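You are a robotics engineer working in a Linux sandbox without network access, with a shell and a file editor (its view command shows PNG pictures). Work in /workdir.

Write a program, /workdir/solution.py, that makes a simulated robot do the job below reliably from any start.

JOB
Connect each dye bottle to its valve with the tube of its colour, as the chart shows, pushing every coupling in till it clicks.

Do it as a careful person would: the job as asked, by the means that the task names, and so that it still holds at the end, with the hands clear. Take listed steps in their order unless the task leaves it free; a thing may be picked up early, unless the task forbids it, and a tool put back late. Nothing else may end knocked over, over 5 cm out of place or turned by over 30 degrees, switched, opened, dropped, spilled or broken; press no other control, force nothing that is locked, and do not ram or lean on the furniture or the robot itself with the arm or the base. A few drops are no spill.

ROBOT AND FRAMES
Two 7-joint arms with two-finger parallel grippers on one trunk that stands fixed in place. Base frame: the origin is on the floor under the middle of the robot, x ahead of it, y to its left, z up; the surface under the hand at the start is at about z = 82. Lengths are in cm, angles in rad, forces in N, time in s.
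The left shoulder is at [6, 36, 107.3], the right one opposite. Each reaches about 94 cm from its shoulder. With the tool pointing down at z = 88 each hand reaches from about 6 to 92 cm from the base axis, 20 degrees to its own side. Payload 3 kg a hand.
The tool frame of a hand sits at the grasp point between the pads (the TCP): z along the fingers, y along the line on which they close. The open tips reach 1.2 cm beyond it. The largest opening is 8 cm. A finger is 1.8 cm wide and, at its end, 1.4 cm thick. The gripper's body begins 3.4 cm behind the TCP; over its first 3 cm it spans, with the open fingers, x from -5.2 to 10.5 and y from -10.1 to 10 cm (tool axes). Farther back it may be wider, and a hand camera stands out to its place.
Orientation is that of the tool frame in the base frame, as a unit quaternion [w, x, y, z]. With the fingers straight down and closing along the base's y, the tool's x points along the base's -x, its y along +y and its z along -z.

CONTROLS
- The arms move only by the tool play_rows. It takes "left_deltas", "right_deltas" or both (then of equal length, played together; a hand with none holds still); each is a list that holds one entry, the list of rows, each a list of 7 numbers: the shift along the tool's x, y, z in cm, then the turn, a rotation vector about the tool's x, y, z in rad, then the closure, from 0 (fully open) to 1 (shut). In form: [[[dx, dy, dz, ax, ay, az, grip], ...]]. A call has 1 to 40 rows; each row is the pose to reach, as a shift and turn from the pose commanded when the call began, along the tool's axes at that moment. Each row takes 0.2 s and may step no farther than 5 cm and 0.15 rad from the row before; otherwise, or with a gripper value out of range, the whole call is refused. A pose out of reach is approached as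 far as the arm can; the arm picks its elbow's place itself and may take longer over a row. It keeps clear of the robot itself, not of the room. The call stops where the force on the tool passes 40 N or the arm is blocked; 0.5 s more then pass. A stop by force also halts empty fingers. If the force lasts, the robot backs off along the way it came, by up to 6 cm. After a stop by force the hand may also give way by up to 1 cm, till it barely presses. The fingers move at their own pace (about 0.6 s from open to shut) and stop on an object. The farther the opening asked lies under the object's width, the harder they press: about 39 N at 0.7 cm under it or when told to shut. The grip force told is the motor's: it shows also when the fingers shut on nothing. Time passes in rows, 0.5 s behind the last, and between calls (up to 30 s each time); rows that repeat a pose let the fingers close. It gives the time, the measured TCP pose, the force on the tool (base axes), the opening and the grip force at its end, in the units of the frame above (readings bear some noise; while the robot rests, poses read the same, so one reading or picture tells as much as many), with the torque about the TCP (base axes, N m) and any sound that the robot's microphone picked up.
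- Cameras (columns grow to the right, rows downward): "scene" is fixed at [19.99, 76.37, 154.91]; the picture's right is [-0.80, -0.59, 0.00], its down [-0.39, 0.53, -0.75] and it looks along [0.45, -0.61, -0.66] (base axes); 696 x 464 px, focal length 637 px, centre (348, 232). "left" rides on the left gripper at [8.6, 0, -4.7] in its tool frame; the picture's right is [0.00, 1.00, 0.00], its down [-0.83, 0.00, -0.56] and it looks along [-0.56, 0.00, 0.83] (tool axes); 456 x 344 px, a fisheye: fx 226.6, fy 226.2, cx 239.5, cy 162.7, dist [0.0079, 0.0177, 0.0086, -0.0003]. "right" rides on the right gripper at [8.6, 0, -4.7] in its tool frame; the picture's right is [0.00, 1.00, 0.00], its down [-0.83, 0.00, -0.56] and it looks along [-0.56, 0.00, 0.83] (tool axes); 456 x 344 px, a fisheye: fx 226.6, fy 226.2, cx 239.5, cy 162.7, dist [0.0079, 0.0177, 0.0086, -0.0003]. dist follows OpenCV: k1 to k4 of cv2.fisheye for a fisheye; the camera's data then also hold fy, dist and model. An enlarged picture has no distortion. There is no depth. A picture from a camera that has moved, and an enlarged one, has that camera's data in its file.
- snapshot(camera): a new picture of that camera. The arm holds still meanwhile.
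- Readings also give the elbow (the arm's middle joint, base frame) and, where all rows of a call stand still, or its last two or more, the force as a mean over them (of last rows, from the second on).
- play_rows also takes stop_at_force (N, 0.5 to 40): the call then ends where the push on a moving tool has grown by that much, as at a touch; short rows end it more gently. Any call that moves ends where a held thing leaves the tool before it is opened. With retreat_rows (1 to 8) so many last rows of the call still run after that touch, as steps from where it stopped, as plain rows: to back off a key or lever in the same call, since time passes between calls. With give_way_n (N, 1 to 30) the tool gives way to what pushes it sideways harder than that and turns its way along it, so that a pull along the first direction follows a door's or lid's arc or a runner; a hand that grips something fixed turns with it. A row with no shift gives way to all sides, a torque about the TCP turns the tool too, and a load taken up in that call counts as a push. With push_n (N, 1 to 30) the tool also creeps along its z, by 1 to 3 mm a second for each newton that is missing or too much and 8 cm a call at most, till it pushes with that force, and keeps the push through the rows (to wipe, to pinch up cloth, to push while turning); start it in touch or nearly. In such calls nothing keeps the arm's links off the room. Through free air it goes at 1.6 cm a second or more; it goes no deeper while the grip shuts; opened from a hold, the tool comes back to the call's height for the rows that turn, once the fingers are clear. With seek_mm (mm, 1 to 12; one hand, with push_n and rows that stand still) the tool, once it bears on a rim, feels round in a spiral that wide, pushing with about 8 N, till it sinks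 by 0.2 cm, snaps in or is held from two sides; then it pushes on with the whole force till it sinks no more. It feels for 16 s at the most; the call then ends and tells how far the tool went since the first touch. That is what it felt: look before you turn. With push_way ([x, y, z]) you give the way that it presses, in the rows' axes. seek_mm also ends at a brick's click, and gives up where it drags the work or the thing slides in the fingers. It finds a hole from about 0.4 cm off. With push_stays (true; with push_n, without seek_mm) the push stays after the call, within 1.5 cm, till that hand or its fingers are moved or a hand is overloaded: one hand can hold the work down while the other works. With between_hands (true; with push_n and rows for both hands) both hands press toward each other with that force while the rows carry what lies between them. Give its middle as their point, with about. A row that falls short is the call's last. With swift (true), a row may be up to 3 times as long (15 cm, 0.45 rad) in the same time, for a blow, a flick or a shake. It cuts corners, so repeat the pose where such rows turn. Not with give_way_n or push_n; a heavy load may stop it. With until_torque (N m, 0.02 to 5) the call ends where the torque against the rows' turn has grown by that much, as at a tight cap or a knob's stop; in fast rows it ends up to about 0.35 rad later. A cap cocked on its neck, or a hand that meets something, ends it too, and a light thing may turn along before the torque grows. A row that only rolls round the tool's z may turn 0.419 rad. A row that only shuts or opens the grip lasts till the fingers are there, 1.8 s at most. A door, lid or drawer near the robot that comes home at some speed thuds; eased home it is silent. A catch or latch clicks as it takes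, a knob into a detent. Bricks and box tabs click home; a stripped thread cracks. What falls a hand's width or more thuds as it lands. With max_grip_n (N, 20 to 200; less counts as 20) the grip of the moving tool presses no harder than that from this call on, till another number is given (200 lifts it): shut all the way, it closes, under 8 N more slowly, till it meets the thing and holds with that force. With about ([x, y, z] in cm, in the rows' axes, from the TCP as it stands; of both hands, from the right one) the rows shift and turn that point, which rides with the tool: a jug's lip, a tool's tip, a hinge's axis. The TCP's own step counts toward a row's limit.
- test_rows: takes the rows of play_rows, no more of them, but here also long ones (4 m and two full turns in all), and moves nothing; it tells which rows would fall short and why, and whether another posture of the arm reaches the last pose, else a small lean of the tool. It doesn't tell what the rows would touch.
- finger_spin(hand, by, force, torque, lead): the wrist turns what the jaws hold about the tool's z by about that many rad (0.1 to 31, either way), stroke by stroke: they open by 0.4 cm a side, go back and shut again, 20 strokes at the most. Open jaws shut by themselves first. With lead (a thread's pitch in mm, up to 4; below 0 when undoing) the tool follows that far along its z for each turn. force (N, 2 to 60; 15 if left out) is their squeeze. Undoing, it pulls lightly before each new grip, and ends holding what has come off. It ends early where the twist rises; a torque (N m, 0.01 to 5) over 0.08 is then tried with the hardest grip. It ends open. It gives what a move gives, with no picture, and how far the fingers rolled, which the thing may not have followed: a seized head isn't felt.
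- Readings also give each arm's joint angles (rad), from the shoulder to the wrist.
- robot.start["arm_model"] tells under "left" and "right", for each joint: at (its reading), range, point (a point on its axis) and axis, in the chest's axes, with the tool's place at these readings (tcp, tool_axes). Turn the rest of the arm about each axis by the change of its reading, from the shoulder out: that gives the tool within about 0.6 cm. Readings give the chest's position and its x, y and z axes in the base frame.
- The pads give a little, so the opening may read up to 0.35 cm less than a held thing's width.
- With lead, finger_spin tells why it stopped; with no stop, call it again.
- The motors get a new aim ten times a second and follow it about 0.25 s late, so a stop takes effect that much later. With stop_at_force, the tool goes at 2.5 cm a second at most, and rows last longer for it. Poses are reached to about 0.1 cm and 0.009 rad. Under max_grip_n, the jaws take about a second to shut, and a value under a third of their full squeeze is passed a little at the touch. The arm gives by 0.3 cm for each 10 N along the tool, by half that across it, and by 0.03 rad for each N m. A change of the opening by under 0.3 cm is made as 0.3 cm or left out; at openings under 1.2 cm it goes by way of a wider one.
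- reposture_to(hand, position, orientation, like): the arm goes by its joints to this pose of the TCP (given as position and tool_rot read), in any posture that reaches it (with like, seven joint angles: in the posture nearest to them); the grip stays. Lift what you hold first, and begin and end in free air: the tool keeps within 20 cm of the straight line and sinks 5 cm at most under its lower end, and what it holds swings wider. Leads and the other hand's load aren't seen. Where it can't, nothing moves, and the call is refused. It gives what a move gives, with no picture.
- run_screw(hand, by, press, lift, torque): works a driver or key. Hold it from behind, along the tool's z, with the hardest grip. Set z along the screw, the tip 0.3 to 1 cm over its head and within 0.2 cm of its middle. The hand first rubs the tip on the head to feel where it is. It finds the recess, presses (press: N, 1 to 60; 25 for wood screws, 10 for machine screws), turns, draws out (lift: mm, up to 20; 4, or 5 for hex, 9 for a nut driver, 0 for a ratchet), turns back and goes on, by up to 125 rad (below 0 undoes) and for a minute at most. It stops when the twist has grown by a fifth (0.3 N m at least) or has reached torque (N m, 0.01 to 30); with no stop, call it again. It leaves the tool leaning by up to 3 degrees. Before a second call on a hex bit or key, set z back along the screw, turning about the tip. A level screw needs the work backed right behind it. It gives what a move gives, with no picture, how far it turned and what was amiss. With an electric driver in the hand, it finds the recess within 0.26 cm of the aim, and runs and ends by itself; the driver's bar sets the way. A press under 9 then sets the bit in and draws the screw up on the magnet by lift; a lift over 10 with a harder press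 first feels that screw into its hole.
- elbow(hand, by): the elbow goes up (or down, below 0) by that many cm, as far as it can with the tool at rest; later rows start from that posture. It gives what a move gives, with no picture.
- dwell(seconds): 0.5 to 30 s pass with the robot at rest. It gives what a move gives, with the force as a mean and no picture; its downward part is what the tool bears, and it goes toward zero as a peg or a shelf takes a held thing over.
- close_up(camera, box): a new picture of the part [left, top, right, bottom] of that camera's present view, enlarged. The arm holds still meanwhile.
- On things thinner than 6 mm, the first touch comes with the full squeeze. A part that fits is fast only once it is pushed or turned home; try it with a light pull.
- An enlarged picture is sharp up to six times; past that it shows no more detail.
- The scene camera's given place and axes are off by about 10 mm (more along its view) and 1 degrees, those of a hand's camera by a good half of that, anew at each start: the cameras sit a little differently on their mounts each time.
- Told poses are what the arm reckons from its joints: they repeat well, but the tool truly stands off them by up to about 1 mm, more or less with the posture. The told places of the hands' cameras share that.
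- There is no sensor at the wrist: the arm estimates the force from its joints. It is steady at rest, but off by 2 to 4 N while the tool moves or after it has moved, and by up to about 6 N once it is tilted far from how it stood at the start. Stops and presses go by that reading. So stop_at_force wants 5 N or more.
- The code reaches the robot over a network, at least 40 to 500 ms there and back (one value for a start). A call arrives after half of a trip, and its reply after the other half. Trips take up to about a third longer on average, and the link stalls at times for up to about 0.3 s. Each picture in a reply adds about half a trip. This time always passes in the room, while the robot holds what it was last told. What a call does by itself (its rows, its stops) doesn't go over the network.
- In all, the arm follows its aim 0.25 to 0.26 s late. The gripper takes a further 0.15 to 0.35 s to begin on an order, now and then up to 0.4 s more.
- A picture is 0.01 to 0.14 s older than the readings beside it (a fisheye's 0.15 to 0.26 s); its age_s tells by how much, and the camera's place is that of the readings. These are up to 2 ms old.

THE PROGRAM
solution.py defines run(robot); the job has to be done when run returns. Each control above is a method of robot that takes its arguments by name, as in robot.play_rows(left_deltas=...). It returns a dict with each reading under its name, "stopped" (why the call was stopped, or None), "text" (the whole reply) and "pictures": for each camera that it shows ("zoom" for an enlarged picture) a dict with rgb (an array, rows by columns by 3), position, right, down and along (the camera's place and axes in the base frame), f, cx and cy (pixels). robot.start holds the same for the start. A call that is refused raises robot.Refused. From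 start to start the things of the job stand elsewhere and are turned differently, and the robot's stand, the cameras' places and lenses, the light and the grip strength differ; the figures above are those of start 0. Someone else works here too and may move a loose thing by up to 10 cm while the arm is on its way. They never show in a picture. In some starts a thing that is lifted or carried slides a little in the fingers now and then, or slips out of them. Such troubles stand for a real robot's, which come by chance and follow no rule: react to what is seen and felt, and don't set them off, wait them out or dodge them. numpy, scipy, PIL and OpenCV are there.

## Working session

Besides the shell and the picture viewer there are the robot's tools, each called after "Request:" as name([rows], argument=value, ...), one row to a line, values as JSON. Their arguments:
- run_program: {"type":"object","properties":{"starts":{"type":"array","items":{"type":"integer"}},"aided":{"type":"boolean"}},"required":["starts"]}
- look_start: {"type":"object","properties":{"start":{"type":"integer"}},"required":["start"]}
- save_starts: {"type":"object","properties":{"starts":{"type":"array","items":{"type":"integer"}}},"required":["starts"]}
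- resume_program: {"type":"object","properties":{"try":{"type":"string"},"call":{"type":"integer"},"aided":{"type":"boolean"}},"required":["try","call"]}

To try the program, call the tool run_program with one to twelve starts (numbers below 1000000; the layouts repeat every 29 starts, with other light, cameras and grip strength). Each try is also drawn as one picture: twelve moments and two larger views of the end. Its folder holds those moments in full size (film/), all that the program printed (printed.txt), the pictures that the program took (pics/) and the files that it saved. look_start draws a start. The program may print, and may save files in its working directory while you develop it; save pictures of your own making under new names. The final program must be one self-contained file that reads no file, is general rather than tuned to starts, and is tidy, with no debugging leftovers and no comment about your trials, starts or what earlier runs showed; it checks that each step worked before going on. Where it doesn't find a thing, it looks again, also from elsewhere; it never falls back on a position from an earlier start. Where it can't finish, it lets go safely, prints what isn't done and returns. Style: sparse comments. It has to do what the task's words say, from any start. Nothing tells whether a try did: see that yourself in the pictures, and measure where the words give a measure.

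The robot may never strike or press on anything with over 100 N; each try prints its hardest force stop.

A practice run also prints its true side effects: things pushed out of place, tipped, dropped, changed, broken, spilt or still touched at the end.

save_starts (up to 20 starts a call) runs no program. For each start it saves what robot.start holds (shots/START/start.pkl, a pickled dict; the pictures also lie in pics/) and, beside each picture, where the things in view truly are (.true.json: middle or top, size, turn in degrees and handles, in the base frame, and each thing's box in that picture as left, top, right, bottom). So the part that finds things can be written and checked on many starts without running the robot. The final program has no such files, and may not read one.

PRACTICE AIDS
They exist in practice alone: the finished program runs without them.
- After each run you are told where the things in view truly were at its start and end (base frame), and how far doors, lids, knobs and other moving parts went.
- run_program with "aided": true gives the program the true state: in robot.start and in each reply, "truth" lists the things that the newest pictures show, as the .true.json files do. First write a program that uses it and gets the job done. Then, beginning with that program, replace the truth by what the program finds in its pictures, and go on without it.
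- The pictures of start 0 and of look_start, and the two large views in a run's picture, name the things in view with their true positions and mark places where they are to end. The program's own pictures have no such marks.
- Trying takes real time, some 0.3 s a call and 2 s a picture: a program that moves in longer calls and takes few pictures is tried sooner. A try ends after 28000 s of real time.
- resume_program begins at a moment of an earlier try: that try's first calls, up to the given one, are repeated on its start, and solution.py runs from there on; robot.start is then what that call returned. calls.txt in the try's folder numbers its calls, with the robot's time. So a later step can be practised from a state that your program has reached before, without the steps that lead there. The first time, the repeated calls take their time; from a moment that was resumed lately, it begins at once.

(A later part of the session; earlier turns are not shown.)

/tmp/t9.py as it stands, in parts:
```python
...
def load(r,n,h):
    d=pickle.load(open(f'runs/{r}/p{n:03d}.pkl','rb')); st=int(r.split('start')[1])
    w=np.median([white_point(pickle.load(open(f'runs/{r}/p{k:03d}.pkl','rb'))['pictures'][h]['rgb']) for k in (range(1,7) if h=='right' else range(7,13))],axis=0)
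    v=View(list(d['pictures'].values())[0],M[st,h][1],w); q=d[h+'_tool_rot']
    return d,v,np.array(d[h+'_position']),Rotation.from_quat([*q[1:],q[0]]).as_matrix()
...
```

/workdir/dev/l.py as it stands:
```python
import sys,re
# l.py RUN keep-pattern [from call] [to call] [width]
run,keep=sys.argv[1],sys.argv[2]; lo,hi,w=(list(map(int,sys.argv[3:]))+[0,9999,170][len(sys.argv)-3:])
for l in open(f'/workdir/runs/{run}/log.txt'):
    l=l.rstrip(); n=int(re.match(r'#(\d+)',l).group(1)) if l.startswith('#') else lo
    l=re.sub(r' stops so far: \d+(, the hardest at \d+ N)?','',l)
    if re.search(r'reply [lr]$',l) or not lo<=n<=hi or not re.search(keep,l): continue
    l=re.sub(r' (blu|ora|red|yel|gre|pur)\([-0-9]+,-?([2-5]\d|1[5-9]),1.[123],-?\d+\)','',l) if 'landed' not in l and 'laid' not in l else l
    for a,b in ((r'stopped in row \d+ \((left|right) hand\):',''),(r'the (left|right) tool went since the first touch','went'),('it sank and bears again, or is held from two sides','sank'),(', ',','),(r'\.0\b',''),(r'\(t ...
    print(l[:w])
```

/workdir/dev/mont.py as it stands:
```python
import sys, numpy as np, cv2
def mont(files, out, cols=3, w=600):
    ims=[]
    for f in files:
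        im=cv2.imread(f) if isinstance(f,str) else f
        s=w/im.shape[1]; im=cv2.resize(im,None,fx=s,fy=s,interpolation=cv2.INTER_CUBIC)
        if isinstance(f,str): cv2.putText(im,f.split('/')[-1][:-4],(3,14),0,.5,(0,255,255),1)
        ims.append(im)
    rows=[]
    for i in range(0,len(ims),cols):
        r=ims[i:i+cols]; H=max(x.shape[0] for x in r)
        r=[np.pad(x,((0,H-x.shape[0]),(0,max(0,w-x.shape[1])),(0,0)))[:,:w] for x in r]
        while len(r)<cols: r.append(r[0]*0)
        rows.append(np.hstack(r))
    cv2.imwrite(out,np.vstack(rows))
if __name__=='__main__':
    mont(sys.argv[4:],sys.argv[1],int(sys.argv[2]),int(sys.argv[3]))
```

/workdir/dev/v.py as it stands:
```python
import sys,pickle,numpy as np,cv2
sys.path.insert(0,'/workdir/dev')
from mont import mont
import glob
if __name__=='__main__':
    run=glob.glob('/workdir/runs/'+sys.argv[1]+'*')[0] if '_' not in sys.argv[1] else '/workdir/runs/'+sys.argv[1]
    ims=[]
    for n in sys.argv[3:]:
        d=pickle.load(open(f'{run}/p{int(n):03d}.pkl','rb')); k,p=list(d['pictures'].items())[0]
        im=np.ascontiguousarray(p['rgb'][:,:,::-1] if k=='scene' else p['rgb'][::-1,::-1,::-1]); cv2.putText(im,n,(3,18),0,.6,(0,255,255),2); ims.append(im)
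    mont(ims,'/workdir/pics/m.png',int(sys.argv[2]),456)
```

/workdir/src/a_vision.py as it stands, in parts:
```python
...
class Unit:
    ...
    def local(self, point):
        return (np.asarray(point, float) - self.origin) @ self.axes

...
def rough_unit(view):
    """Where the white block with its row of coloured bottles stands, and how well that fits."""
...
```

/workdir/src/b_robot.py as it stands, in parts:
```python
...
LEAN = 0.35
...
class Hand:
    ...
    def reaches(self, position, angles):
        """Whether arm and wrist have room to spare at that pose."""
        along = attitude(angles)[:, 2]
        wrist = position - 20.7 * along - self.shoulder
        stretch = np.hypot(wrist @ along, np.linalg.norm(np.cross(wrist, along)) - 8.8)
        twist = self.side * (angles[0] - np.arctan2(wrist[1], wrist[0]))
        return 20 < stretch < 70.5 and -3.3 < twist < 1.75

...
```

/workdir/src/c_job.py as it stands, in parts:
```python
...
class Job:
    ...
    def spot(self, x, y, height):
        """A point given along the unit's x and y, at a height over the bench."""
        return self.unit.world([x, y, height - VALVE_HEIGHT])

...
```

View /workdir/pics/m.png

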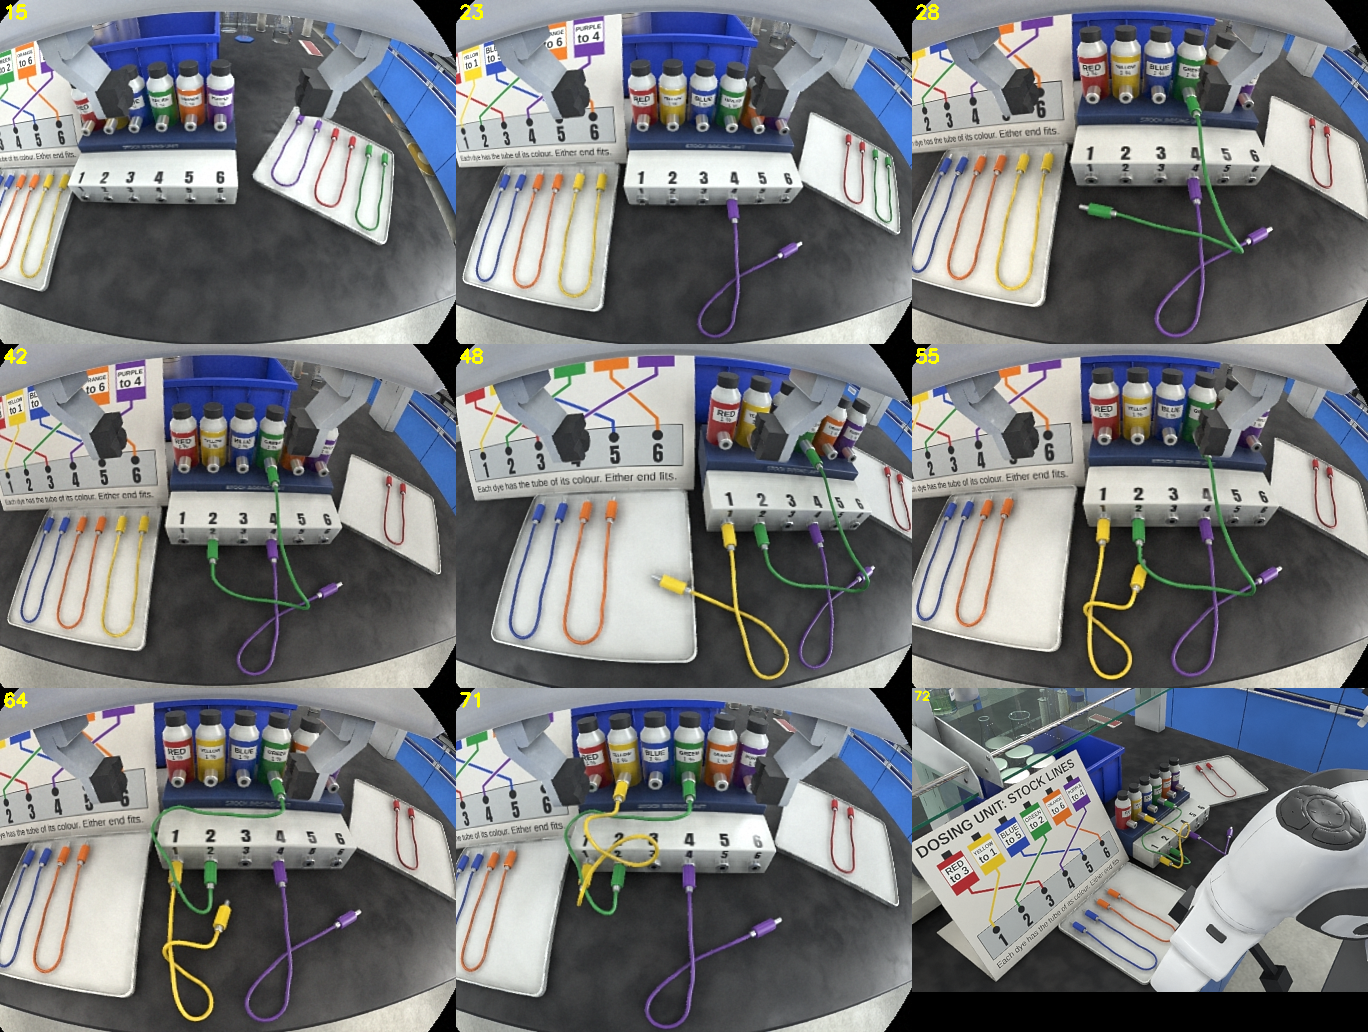

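```bash
cd /workdir && for r in 0 2 18 27 24 13; do echo == $r; python dev/l.py 020_start$r "ADVANCE|side|spot|top|landed|ends|laid" | sed -E 's/ TRUE.*//; s/ (blu|ora|red)\([^)]*\)//g' | cut -c1-170 | head -24; done
```

```text
== 0
#32 p14 t46 ADVANCE purple [3] right 3 0
#34 p15 t49 spot [-6,-14.5,-.9] .26
#34 p15 t49 side 1
#44 p16 t69 top [-5.95,-22.56,34.48] [-6.01,-22.5,-.9]
#45 p16 t72 landed [-5.98,-22.48,9.48] gre(10,-45,1.1,-33) gre(12,-41,1.1,-33) red(16,
#50 p17 t82 reply l the arm was blocked (arm near the other arm)
#56 p19 t90 reply r went: [.76,.04,.08] sank
#65 p21 t106 reply r went: [.98,-.01,.1] heard: snap sank
#69 p21 t115 ends
#72 p22 t119 ADVANCE green [1,9] right 9 0
#74 p23 t123 spot [-6,6.5,-.9] .21
#74 p23 t123 side -1
#84 p24 t147 top [-6.05,14.51,34.5] [-5.96,14.5,-.9] gre(-5,15,36.6,1) gre(-9,14,2.4,18)
#85 p24 t151 landed [-5.92,14.57,9.48] gre(-2,12,.7,6) gre(-5,15,11.2,1) red(16,-34,1.
#90 p25 t160 reply l the arm was blocked (arm near the other arm)
#96 p27 t170 reply r went: [1.05,0,.14] heard: snap sank
#100 p27 t180 ends gre(-3,10,.7,77)
#103 p28 t187 ADVANCE green [1] left 1 0
#122 p32 t220 reply l went: [1.17,.06,-.01] heard: snap sank
#126 p32 t229 ends
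#134 p35 t240 ADVANCE yellow [0,7] right None 0
#136 p36 t244 spot [-6,-19,-.9] .5
#150 p41 t269 ADVANCE yellow [0,7] left 0 0
#152 p42 t272 spot [-10,8,-.9] .69
== 2
#34 p15 t51 ADVANCE purple [3] right 3 0
#36 p16 t54 spot [-6,-7,-.9] .27
#36 p16 t54 side 1
#46 p17 t72 top [-6.13,-14.98,34.3] [-6.08,-15,-.9]
#47 p17 t76 landed [-5.95,-14.85,9.42] gre(6,-35,1.1,3) gre(6,-39,1.1,3) red(5,-31,1.
#58 p20 t97 reply r went: [.68,.08,.49] the force on the tool passed its limit at 40 N 
#67 p22 t117 reply r went: [3.4,-.3,.79] sank
#79 p23 t141 laid [4.18,-23.46,-.59] gre(5,-35,1.2,3) gre(6,-39,1.2,3) red(5,-31,1.2,
#89 p26 t155 ADVANCE purple [3] right 3 0
#91 p27 t158 spot [-6,-5.5,-.9] .28
#91 p27 t158 side 1
#101 p28 t177 top [-6.71,-13.43,34.4] [-6.76,-13.46,-.9]
#102 p28 t180 landed [-6.86,-13.42,9.41] gre(-1,-35,1.2,3) gre(-2,-39,1.2,3) red(-1,
#113 p31 t204 reply r went: [.63,-.06,-.25] sank
#122 p33 t222 reply r went: [.87,-.04,-.4] sank
#131 p35 t240 reply r went: [.61,0,-.36] sank
#140 p35 t258 laid [-1.83,-22.51,-.67] gre(-2,-35,1.2,3) gre(-2,-39,1.2,3) red(-2,-3
#144 p36 t266 ADVANCE purple [3] right 3 0
#146 p37 t268 spot [-6,-5.5,-.9] .28
#146 p37 t268 side -1
#156 p38 t290 top [-5.22,2.39,34.39] [-5.17,2.46,-.9]
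#157 p38 t294 landed [-5.19,2.4,9.44] gre(-2,-35,1.2,3) gre(-2,-39,1.2,3) red(-2,-31
#168 p41 t317 reply r went: [.69,-.11,-.42] sank
#169 p41 t318 reply r the force on the tool passed its limit at 40 N 
== 18
#32 p14 t56 ADVANCE purple [3] right 3 0
#34 p15 t59 spot [-6,-14.5,-.9] .26
#34 p15 t59 side 1
#44 p16 t81 top [-6,-22.51,34.4] [-6,-22.5,-.9]
#45 p16 t84 landed [-5.97,-22.43,9.36] gre(18,-39,1.3,13) gre(19,-43,1.3,13) red(17
#56 p19 t108 reply r went: [.95,0,.05] heard: snap sank
#60 p19 t119 ends
#63 p20 t124 ADVANCE green [1,9] right 9 0
#65 p21 t128 spot [-6,6.5,-.9] .2
#65 p21 t128 side -1
#75 p22 t157 top [-5.89,14.47,34.37] [-6.03,14.5,-.9] gre(-11,15,2.4,14) gre(-5,14,36.6,0)
#76 p22 t161 landed [-6,14.55,9.41] gre(-1,13,.7,9) gre(-5,15,11.2,0) red(17,-35,1.
#87 p25 t185 reply r went: [1.11,.02,.06] heard: snap sank
#91 p25 t195 ends gre(-3,10,.7,76)
#94 p26 t204 ADVANCE green [1] left 1 0
#102 p27 t218 reply l the held thing left the tool
#102 p27 t218 TROUBLE the left hand was stopped: the held thing left the tool
#117 p33 t250 ADVANCE green [1] left None 8
#120 p34 t259 spot [-8,6.5,-.9] .23
#132 p35 t287 ADVANCE green [1] left 1 0
#139 p37 t304 ADVANCE green [1] left 1 0
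#160 p44 t355 ADVANCE green [1] left 1 0
#180 p51 t402 ADVANCE green [1] left 1 0
== 27
#34 p15 t55 ADVANCE purple [3] right 3 0
#36 p16 t58 spot [-6,-8.5,-.9] .27
#36 p16 t58 side 1
#46 p17 t78 top [-5.92,-16.51,34.39] [-5.94,-16.5,-.9]
#47 p17 t82 landed [-5.83,-16.51,9.37] gre(15,-37,1.2,-2) gre(15,-41,1.2,-2) red(15
#55 p18 t96 laid [14.09,-24.83,-.58] gre(15,-37,1.2,-2) gre(15,-41,1.2,-2) red(15,-
#65 p21 t112 ADVANCE purple [3] right 3 0
#67 p22 t114 spot [-6,-8.5,-.9] .29
#67 p22 t114 side 1
#77 p23 t134 top [-5.94,-16.43,34.38] [-5.95,-16.5,-.9]
#78 p23 t138 landed [-5.96,-16.42,9.39] gre(14,-41,1.1,-2) gre(15,-37,1.1,-2) red(1
#86 p24 t153 laid [14.43,-24.9,-.62] gre(14,-41,1.1,-2) gre(15,-37,1.1,-2) red(15,-
#96 p27 t170 ADVANCE purple [3] right 3 0
#98 p28 t173 spot [-6,-7,-.9] .28
#98 p28 t173 side 1
#108 p29 t193 top [-5.91,-15.04,34.44] [-5.96,-15,-.9]
#109 p29 t196 landed [-5.94,-15.03,9.33] gre(14,-37,1.1,-2) gre(14,-41,1.1,-2) red(
#117 p30 t211 laid [14.57,-24.97,-.59] gre(14,-37,1.1,-2) gre(14,-41,1.1,-2) red(15
#127 p33 t227 ADVANCE purple [3] right 3 0
#129 p34 t229 spot [-6,-1,-.9] .32
#129 p34 t229 side -1
#141 p35 t255 top [-6.03,6.96,34.36] [-6.04,7,-.9]
#142 p35 t259 landed [-5.96,7.01,9.41] gre(14,-37,1.1,-2) gre(14,-41,1.1,-2) red(15
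#149 p36 t272 laid [-10.54,-6.61,-1.19] gre(14,-37,1.1,-2) gre(14,-41,1.1,-2) red(1
== 24
#32 p14 t45 ADVANCE purple [3] right 3 0
#34 p15 t47 spot [-6,-5.5,-.9] .28
#34 p15 t47 side 1
#44 p16 t65 top [-5.94,-13.55,34.41] [-6,-13.5,-.9]
#45 p16 t68 landed [-5.87,-13.43,9.34] gre(12,-34,1.1,-1) gre(12,-38,1.1,-1) red(12,
#56 p19 t91 reply r went: [1,.01,.02] heard: snap sank
#60 p19 t99 ends gre(12,-33,1.4,-1) gre(12,-37,1.4,-1) yel(3,19,1.
#63 p20 t104 ADVANCE green [1,9] right 9 0
#65 p21 t108 spot [-6,6.5,-.9] .19
#65 p21 t108 side -1
#75 p22 t130 top [-5.91,14.54,34.22] [-5.99,14.5,-.9] gre(-5,15,36.4,0) gre(-9,16,2.5,21) red(12,-25,1
#76 p22 t134 landed [-6.02,14.43,9.48] gre(-1,14,.9,18) gre(-5,15,11.3,0) red(12,-29
#87 p25 t159 reply r went: [1.04,.09,.07] sank
#98 p27 t179 reply r went: [1.39,.19,.08] sank
#99 p27 t181 reply r heard: snap the force on the tool passed its limit at 40 N 
#103 p27 t189 ends gre(-4,8,.9,74) yel(3,19,1.4,-1) yel(3,23,1.4,-
#106 p28 t196 ADVANCE green [1] left 1 0
#121 p30 t219 laid [-4.28,7.47,-.86] gre(-2,9,.9,63) yel(3,19,1.4,
#132 p33 t237 ADVANCE green [1] left 1 0
#156 p40 t275 ADVANCE green [1] left 1 0
#164 p42 t295 ADVANCE green [1] left None 10.54
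#166 p43 t298 spot [-8,8,-.9] .23
#192 p49 t341 ADVANCE green [1] left None 8
#195 p50 t348 spot [-8,5,-.9] .18
== 13
#32 p14 t44 ADVANCE purple [3] right 3 0
#34 p15 t47 spot [-6,-5.5,-.9] .28
#34 p15 t47 side 1
#44 p16 t66 top [-5.96,-13.5,34.44] [-6,-13.5,-.9]
#45 p16 t69 landed [-5.95,-13.54,9.34] gre(7,-34,1.1,1) gre(7,-38,1.1,1) red(7,-30,1.
#56 p19 t89 reply r went: [.95,0,.01] heard: snap sank
#60 p19 t98 ends
#66 p21 t110 ADVANCE green [1,9] left 1 0
#68 p22 t113 spot [-8,5,-.9] .35
#68 p22 t113 side -1
#78 p23 t136 top [-8.24,12.91,34.31] [-8.01,13,-.9] gre(-15,16,2.4,9) gre(-7,13,36.4,0)
#79 p23 t140 landed [-7.98,13.04,9.43] gre(-4,16,.7,30) gre(-7,13,11.2,0) red(7,-30,1
```

```bash
cd /workdir && python dev/v.py 020_start0 4 56 57 58 59 60 62 65 66; python dev/l.py 020_start0 "." 215 266 200 | grep -v "seen\|near\|aim" | cut -c1-200
```

```text
#215 p55 t388 survey left [-7,8.03,17.38] 5
#215 p55 t388 ADVANCE yellow [7] left 7 0 TRUE ([58.5,12.5,84.6],-1,0) ([53.1,8.4,83],-25,17)
#221 p56 t397 touch left 0 .34 [-.68,.35,0] 3.96 False [-.01,0,-.48]
#222 p56 t399 width 1.32
#225 p57 t403 track [.07,.11,0] -.16 [2,4,5,10,11] 8 3
#228 p57 t411 hold [-.03,-.03,-.02] [.6,1.6,20.2]
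#229 p58 t411 track [-.06,-.09,0] -.67 [2,4,5,10,11] 8 3
#231 p59 t413 gauge yellow [55.66,8.54,93.06] [.86,-.03,-.51] .92 [.82,.07,-.26] [.98,-.01,-.18] 1.32 TRUE ([56,8.4,92.6],-15,36)
#234 p59 t423 reply l went: [.86,-.05,.32] sank
#234 p59 t423 push False [.6,-.06,.36] yellow [64.88,8.22,91.33] TRUE ([66.3,8.2,91],-2,5)
#238 p60 t428 track [.23,.02,0] -1.28 [2,4,5,10,11] 8 3
#240 p61 t429 gauge yellow [55.86,8.55,93.2] [.86,-.03,-.51] .92 [.82,.05,-.28] [.98,-.01,-.18] 1.32 TRUE ([56.2,8.5,92.7],-14,35)
#243 p61 t438 reply l went: [.83,-.12,.37] sank
#243 p61 t438 push False [.46,0,.38] yellow [65.03,8.26,91.37] TRUE ([66.4,8.2,91],-2,4)
#247 p62 t443 track [-.04,.06,0] -1.53 [2,4,5,10,11] 8 3
#249 p63 t445 gauge yellow [55.91,8.6,93.05] [.87,-.03,-.5] 1 [.84,.03,-.3] [.99,0,-.16] 1.32 TRUE ([56.2,8.5,92.6],-11,33)
#252 p63 t454 reply l went: [.79,-.05,.35] sank
#252 p63 t454 push False [.57,-.06,.38] yellow [65.12,8.26,91.4] TRUE ([66.5,8.2,91],-2,4)
#253 p63 t456 TROUBLE the yellow coupling doesn't click home yel(4,6,8.5,-2)
#261 p63 t471 laid [-7.42,6.56,-1.1] blu(3,33,1.1,0) blu(3,37,1.1,0) ora(3,26,1.1,1) ora(3,29,1.1,0) red(15,-38,1.1,-32) red(17,-34,1.1,-32) yel(-6,5,.9,-36)
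#265 p64 t480 survey left [-7.09,6.21,17.19] 4
#265 p64 t480 ADVANCE yellow [7] left 7 0 TRUE ([58.9,12.7,84.6],-2,0) ([53.6,7.2,83],-36,18)
```

View /workdir/pics/m.png

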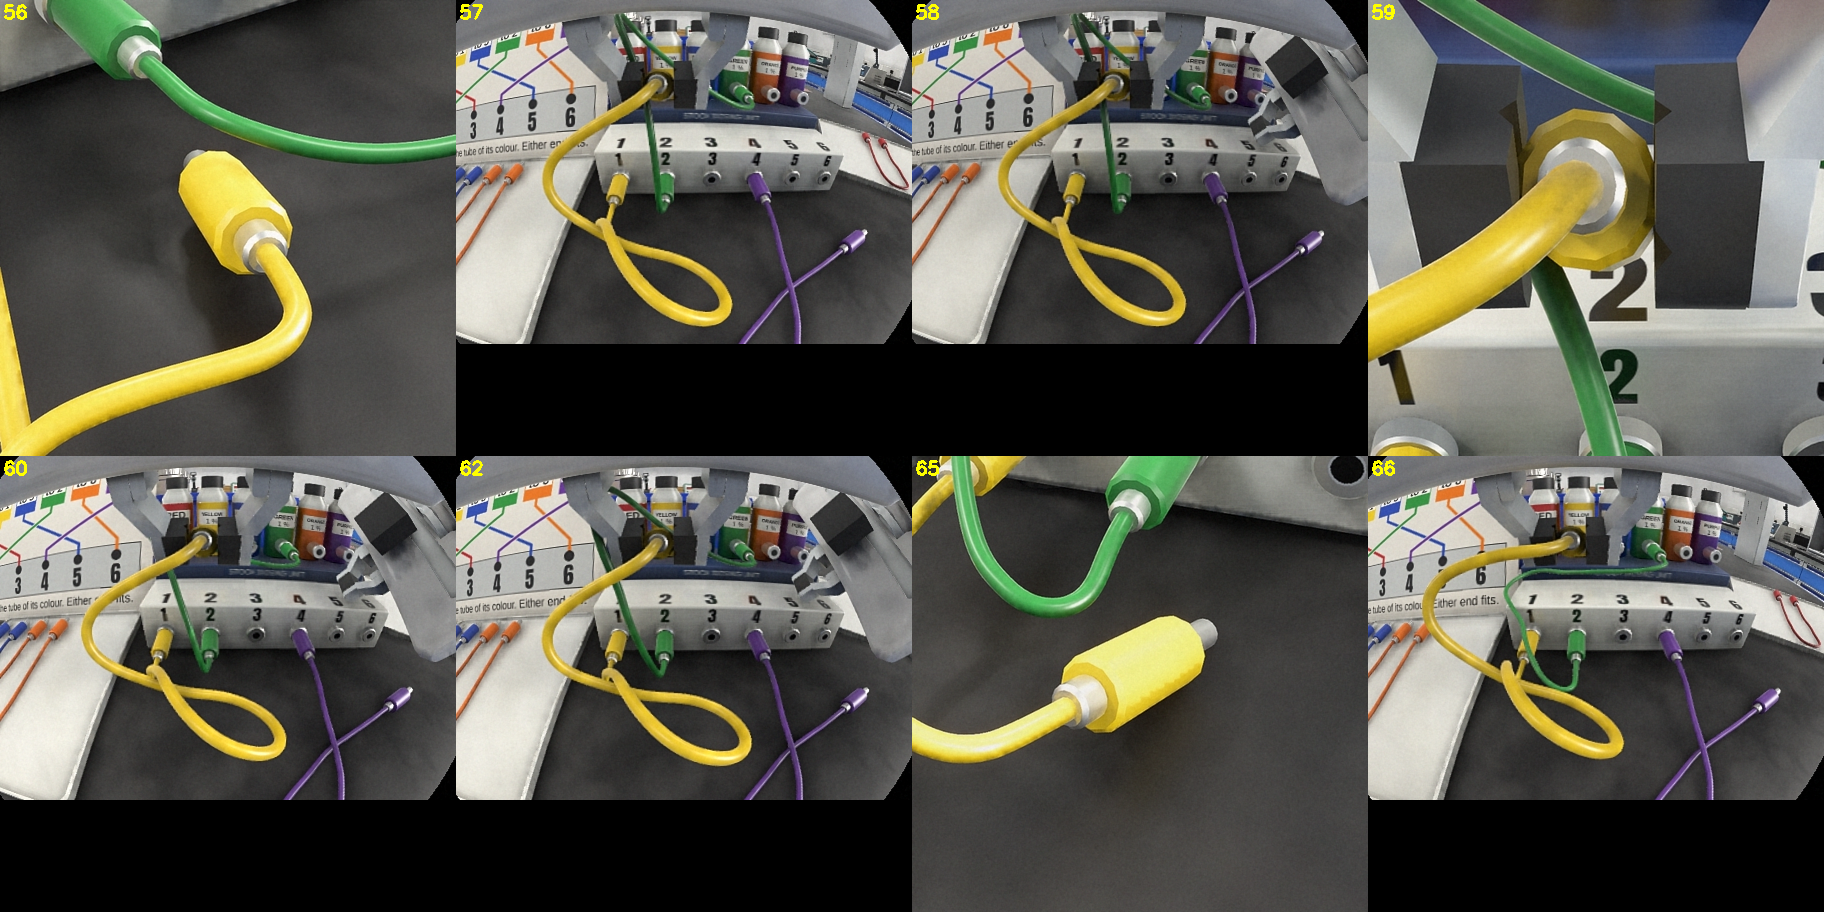

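```bash
cd /workdir && ls dev shots/0 shots/0/pics /tmp/*.pkl 2>/dev/null | head -60; python - <<'E'
import json
d=json.load(open('/workdir/shots/0/pics/000_right.true.json')) if __import__('os').path.exists('/workdir/shots/0/pics/000_right.true.json') else None
print(str(d)[:1500])
E
python -c "import mujoco" ; python -c "import numba"; which gcc g++ cc clang
```

```text
/tmp/M.pkl
/tmp/job_019_start0.pkl
/tmp/job_019_start13.pkl
/tmp/job_019_start2.pkl
/tmp/job_020_start0.pkl
/tmp/job_020_start2.pkl

dev:
base.py
cam.py
e1.py
e10.py
e11.py
e12.py
e2.py
e3.py
e4.py
e5.py
e6.py
e7.py
e8.py
e9.py
g.py
l.py
l.sh
mont.py
off.py
show.py
v.py
vis.py

shots/0:
pics
start.pkl

shots/0/pics:
000_left.json
000_left.png
000_left.true.json
000_right.json
000_right.png
000_right.true.json
000_scene.json
000_scene.png
000_scene.true.json
{'time_s': 0.0, 'things': [{'name': 'red tube', 'centre': [65.5, -28.7, 82.8], 'corners': [[71.5, -34.8, 83.2], [73.6, -31.4, 83.2], [60.4, -24.0, 82.7], [59.0, -26.8, 82.7]], 'top_z': 83.2, 'box': [140, 72, 188, 145]}, {'name': 'red coupling', 'centre': [75.4, -32.5, 83.2], 'size': [1.4, 1.4, 4.7], 'yaw': -122.0, 'tilt': 90, 'foot_top_z': [82.5, 83.9], 'box': [151, 143, 160, 160]}, {'name': 'red coupling', 'centre': [73.4, -35.9, 83.2], 'size': [1.4, 1.4, 4.7], 'yaw': -122.0, 'tilt': 90, 'foot_top_z': [82.5, 83.9], 'box': [134, 135, 143, 153]}, {'name': 'yellow tube', 'centre': [53.1, 21.4, 82.8], 'corners': [[46.5, 19.6, 82.7], [61.4, 19.5, 83.2], [61.4, 23.5, 83.2], [46.3, 22.9, 82.7]], 'top_z': 83.2, 'box': [382, 13, 440, 103]}, {'name': 'yellow coupling', 'centre': [63.6, 23.5, 83.2], 'size': [1.4, 1.4, 4.7], 'yaw': -90.0, 'tilt': 90, 'foot_top_z': [82.5, 83.9], 'box': [403, 96, 416, 119]}, {'name': 'yellow coupling', 'centre': [63.6, 19.5, 83.2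], 'size': [1.4, 1.4, 4.7], 'yaw': -90.0, 'tilt': 90, 'foot_top_z': [82.5, 83.9], 'box': [390, 95, 403, 117]}, {'name': 'blue tube', 'centre': [53.1, 37.5, 82.8], 'corners': [[45.6, 36.2, 82.7], [61.4, 35.5, 83.2], [61.4, 39.5, 83.2], [45.8, 38.8, 82.7]], 'top_z': 83.2, 'box': [430, 24, 485, 112]}, {'name': 'blue coupling', 'centre': [63.6, 39.5, 83.2], 'size': [1.4, 1.4, 4.7], 'yaw': -90.0, 'tilt': 90, 'foot_top_z': [82.5, 83.9], 'box': [447, 103, 459, 124]}, {'name': 'blue coupling', 'centre': [63.6, 35.5, 83.2], 'size': [1.4, 1Traceback (most recent call last):
  File "<string>", line 1, in <module>
    import numba
ModuleNotFoundError: No module named 'numba'
which: no gcc in (/usr/local/sbin:/usr/local/bin:/usr/sbin:/usr/bin:/sbin:/bin)
which: no g++ in (/usr/local/sbin:/usr/local/bin:/usr/sbin:/usr/bin:/sbin:/bin)
which: no cc in (/usr/local/sbin:/usr/local/bin:/usr/sbin:/usr/bin:/sbin:/bin)
which: no clang in (/usr/local/sbin:/usr/local/bin:/usr/sbin:/usr/bin:/sbin:/bin)
```

```bash
cd /workdir && python -c "import mujoco; print(mujoco.__version__)"; cat > dev/lay.py <<'E'
exec(open('/workdir/dev/off.py').read())
import json
L={}
for s in range(29):
    st=pickle.load(open(f'/workdir/shots/{s}/start.pkl','rb'))
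    j=Job(types.SimpleNamespace(start=st))
    u,sc=rough_unit(j.right.first[0]); j.unit=u
    th={}
    for c in ('scene','left','right'):
        for t in json.load(open(f'/workdir/shots/{s}/pics/000_{c}.true.json'))['things']:
            th[(t['name'],tuple(t['centre']))]=t
    def ends_(col):
        e=sorted([(u.local(t['centre'])[:2].round(0).astype(int).tolist(),int((t['yaw']+90-np.degrees(u.yaw)+90)%180-90)) for (n,_),t in th.items() if n==col+' coupling'],key=lambda q:abs(q[0][1]))
        return e
    def far(h,x,yaw=0):
        y=0
        while h.reaches(j.spot(x,-h.side*y,1),(u.yaw+yaw,LEAN,0)) and h.reaches(j.spot(x,-h.side*y,8),(u.yaw+yaw,LEAN,0)) and y<60: y+=1
        return y-1
    L[s]=(u.origin,u.yaw,th)
    print(s,u.origin[:2].round(0),round(np.degrees(u.yaw)),f'{sc:.2f}','yel',ends_('yellow')[:1],'blu',ends_('blue')[-1:],'red',ends_('red')[:1],'gre',ends_('green')[-1:],'Lfar',far(j.left,-4),far(j.left,-10),'Rfar',far(j.right,-4),far(j.right,-10))
pickle.dump(L,open('/tmp/layouts.pkl','wb'))
E
python dev/lay.py
```

```text
3.10.0
0 [60.  2.] 0 0.86 yel [([4, 18], 0)] blu [([4, 38], 0)] red [([16, -34], -32)] gre [([10, -44], -32)] Lfar 31 35 Rfar 28 32
1 [60. -2.] 0 0.85 yel [([4, 17], 0)] blu [([4, 37], 0)] red [([7, -32], -1)] gre [([7, -44], 0)] Lfar 27 31 Rfar 32 36
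2 [ 66. -10.] 3 0.84 yel [([2, 19], -7)] blu [([4, 39], -7)] red [([4, -27], 0)] gre [([4, -39], 0)] Lfar 15 19 Rfar 37 41
3 [64. -4.] 3 0.89 yel [([5, 18], -3)] blu [([6, 38], -3)] red [([10, -28], -5)] gre [([9, -40], -5)] Lfar 22 25 Rfar 32 36
4 [ 64. -12.] 0 0.89 yel [([2, 17], -2)] blu [([3, 37], -2)] red [([12, -26], 0)] gre [([12, -38], 0)] Lfar 14 18 Rfar 39 43
5 [50.  2.] 3 0.74 yel [([4, 18], -5)] blu [([6, 38], -5)] red [([2, -29], 4)] gre [([3, -41], 4)] Lfar 36 38 Rfar 35 38
6 [60. -3.] 0 0.85 yel [([4, 18], 0)] blu [([4, 38], 0)] red [([6, -31], -10)] gre [([4, -43], -10)] Lfar 27 31 Rfar 33 37
7 [ 59. -10.] 3 0.88 yel [([6, 19], -3)] blu [([7, 39], -3)] red [([5, -29], 8)] gre [([7, -40], 8)] Lfar 20 23 Rfar 42 45
8 [ 60. -10.] 3 0.84 yel [([5, 19], -3)] blu [([6, 39], -3)] red [([6, -27], -10)] gre [([4, -39], -10)] Lfar 19 23 Rfar 41 45
9 [60.  8.] 0 0.91 yel [([3, 19], -1)] blu [([4, 39], -1)] red [([9, -26], 0)] gre [([9, -38], 0)] Lfar 37 41 Rfar 22 26
10 [54. -8.] 0 0.89 yel [([5, 17], 0)] blu [([5, 37], 0)] red [([9, -30], -14)] gre [([6, -42], -14)] Lfar 26 29 Rfar 41 44
11 [50. -7.] 3 0.77 yel [([5, 16], -3)] blu [([6, 36], -3)] red [([2, -30], 9)] gre [([4, -42], 9)] Lfar 27 30 Rfar 44 47
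12 [53. -8.] 0 0.84 yel [([4, 18], -4)] blu [([5, 38], -4)] red [([14, -32], 0)] gre [([14, -44], 0)] Lfar 26 29 Rfar 42 45
13 [50.  6.] 0 0.80 yel [([3, 23], -3)] blu [([4, 42], -3)] red [([7, -25], 1)] gre [([7, -37], 1)] Lfar 41 44 Rfar 29 32
14 [ 54. -14.] 3 0.87 yel [([4, 19], -4)] blu [([5, 39], -4)] red [([9, -29], -8)] gre [([7, -41], -8)] Lfar 18 21 Rfar 48 52
15 [59. -2.] 3 0.85 yel [([5, 17], -3)] blu [([6, 37], -3)] red [([11, -31], -11)] gre [([8, -43], -10)] Lfar 26 30 Rfar 35 38
16 [64.  2.] 0 0.90 yel [([4, 18], 0)] blu [([4, 38], 0)] red [([8, -25], 0)] gre [([8, -37], 0)] Lfar 28 32 Rfar 25 29
17 [60.  2.] 0 0.91 yel [([4, 18], 0)] blu [([4, 38], 0)] red [([14, -33], -10)] gre [([11, -45], -10)] Lfar 31 35 Rfar 28 32
18 [ 68. -14.] 0 0.76 yel [([5, 19], -1)] blu [([6, 39], -1)] red [([18, -30], 13)] gre [([21, -41], 13)] Lfar 10 14 Rfar 39 43
19 [54. -4.] 3 0.86 yel [([5, 18], -3)] blu [([6, 38], -3)] red [([8, -31], -22)] gre [([3, -42], -22)] Lfar 28 30 Rfar 39 42
20 [69. -4.] 0 0.87 yel [([3, 21], -1)] blu [([3, 41], -1)] red [([10, -30], 10)] gre [([12, -42], 10)] Lfar 19 24 Rfar 27 32
21 [55. -2.] -3 0.88 yel [([2, 16], 2)] blu [([1, 36], 2)] red [([13, -35], -27)] gre [([8, -45], -27)] Lfar 32 35 Rfar 33 36
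22 [54. -8.] 3 0.88 yel [([6, 18], -3)] blu [([7, 38], -3)] red [([12, -29], -8)] gre [([11, -41], -8)] Lfar 24 26 Rfar 44 47
23 [ 54. -10.] 3 0.80 yel [([6, 19], -3)] blu [([7, 39], -3)] red [([4, -26], 4)] gre [([5, -38], 4)] Lfar 23 25 Rfar 45 48
24 [55. -8.] 3 0.87 yel [([3, 18], -4)] blu [([5, 38], -4)] red [([10, -26], -4)] gre [([9, -38], -4)] Lfar 23 26 Rfar 43 46
25 [58. -4.] 3 0.85 yel [([7, 19], -3)] blu [([8, 39], -3)] red [([10, -31], -6)] gre [([9, -43], -6)] Lfar 25 28 Rfar 37 41
26 [ 54. -14.] 3 0.89 yel [([5, 19], -6)] blu [([7, 39], -6)] red [([11, -25], 19)] gre [([15, -36], 19)] Lfar 18 21 Rfar 50 53
27 [68. -2.] 0 0.85 yel [([4, 17], -1)] blu [([5, 37], -1)] red [([14, -30], -2)] gre [([14, -42], -2)] Lfar 22 27 Rfar 26 31
28 [54.  2.] 3 0.86 yel [([5, 18], -3)] blu [([6, 38], -3)] red [([8, -32], -15)] gre [([5, -44], -15)] Lfar 33 36 Rfar 33 36
```

```bash
cd /workdir && for r in 0 2 18 27 24 13; do echo $r $(ls runs/020_start$r/film | tr '\n' ' '); grep -E " (width|top|landed) " runs/020_start$r/log.txt | awk '{printf "%s:%s ", $4,$3}'; echo; done
```

```text
0 00_0s.png 01_27s.png 02_57s.png 03_80s.png 04_106s.png 05_138s.png 06_187s.png 07_236s.png 08_294s.png 09_369s.png 10_487s.png 11_552s.png
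width:t61 top:t69 landed:t72 width:t136 top:t147 landed:t151 width:t198 width:t282 top:t289 landed:t292 width:t370 width:t399 width:t492 
2 00_0s.png 01_25s.png 02_63s.png 03_88s.png 04_139s.png 05_177s.png 06_253s.png 07_317s.png 08_437s.png 09_550s.png 10_717s.png 11_761s.png
width:t65 top:t72 landed:t76 width:t170 top:t177 landed:t180 width:t280 top:t290 landed:t294 width:t360 top:t369 landed:t372 width:t422 top:t433 landed:t437 width:t563 top:t574 landed:t577 width:t688 top:t700 landed:t703 
18 00_0s.png 01_24s.png 02_41s.png 03_64s.png 04_84s.png 05_114s.png 06_143s.png 07_189s.png 08_229s.png 09_290s.png 10_344s.png 11_412s.png
width:t73 top:t81 landed:t84 width:t144 top:t157 landed:t161 width:t217 width:t273 
27 00_0s.png 01_26s.png 02_45s.png 03_70s.png 04_89s.png 05_114s.png 06_138s.png 07_173s.png 08_208s.png 09_265s.png 10_314s.png 11_388s.png
width:t70 top:t78 landed:t82 width:t127 top:t134 landed:t138 width:t185 top:t193 landed:t196 width:t244 top:t255 landed:t259 width:t308 top:t319 landed:t322 width:t371 top:t382 landed:t386 
24 00_0s.png 01_19s.png 02_45s.png 03_62s.png 04_86s.png 05_108s.png 06_140s.png 07_169s.png 08_211s.png 09_250s.png 10_314s.png 11_370s.png
width:t58 top:t65 landed:t68 width:t119 top:t130 landed:t134 width:t208 width:t248 width:t308 
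13 00_0s.png 01_13s.png 02_33s.png 03_47s.png 04_59s.png 05_77s.png 06_89s.png 07_113s.png 08_127s.png 09_146s.png 10_174s.png 11_189s.png
width:t59 top:t66 landed:t69 width:t125 top:t136 landed:t140 
```

```bash
cd /workdir && python - <<'E'
import cv2,sys
sys.path.insert(0,'dev')
from mont import mont
ims=[cv2.imread(f'runs/020_start{r}/film/{f}.png')[60:460,200:696] for r,f in ((2,'05_177s'),(2,'08_437s'),(18,'04_84s'),(27,'06_138s'),(27,'10_314s'),(0,'05_138s'))]
mont(ims,'pics/m.png',3,496)
E
```

```text
(no output)
```

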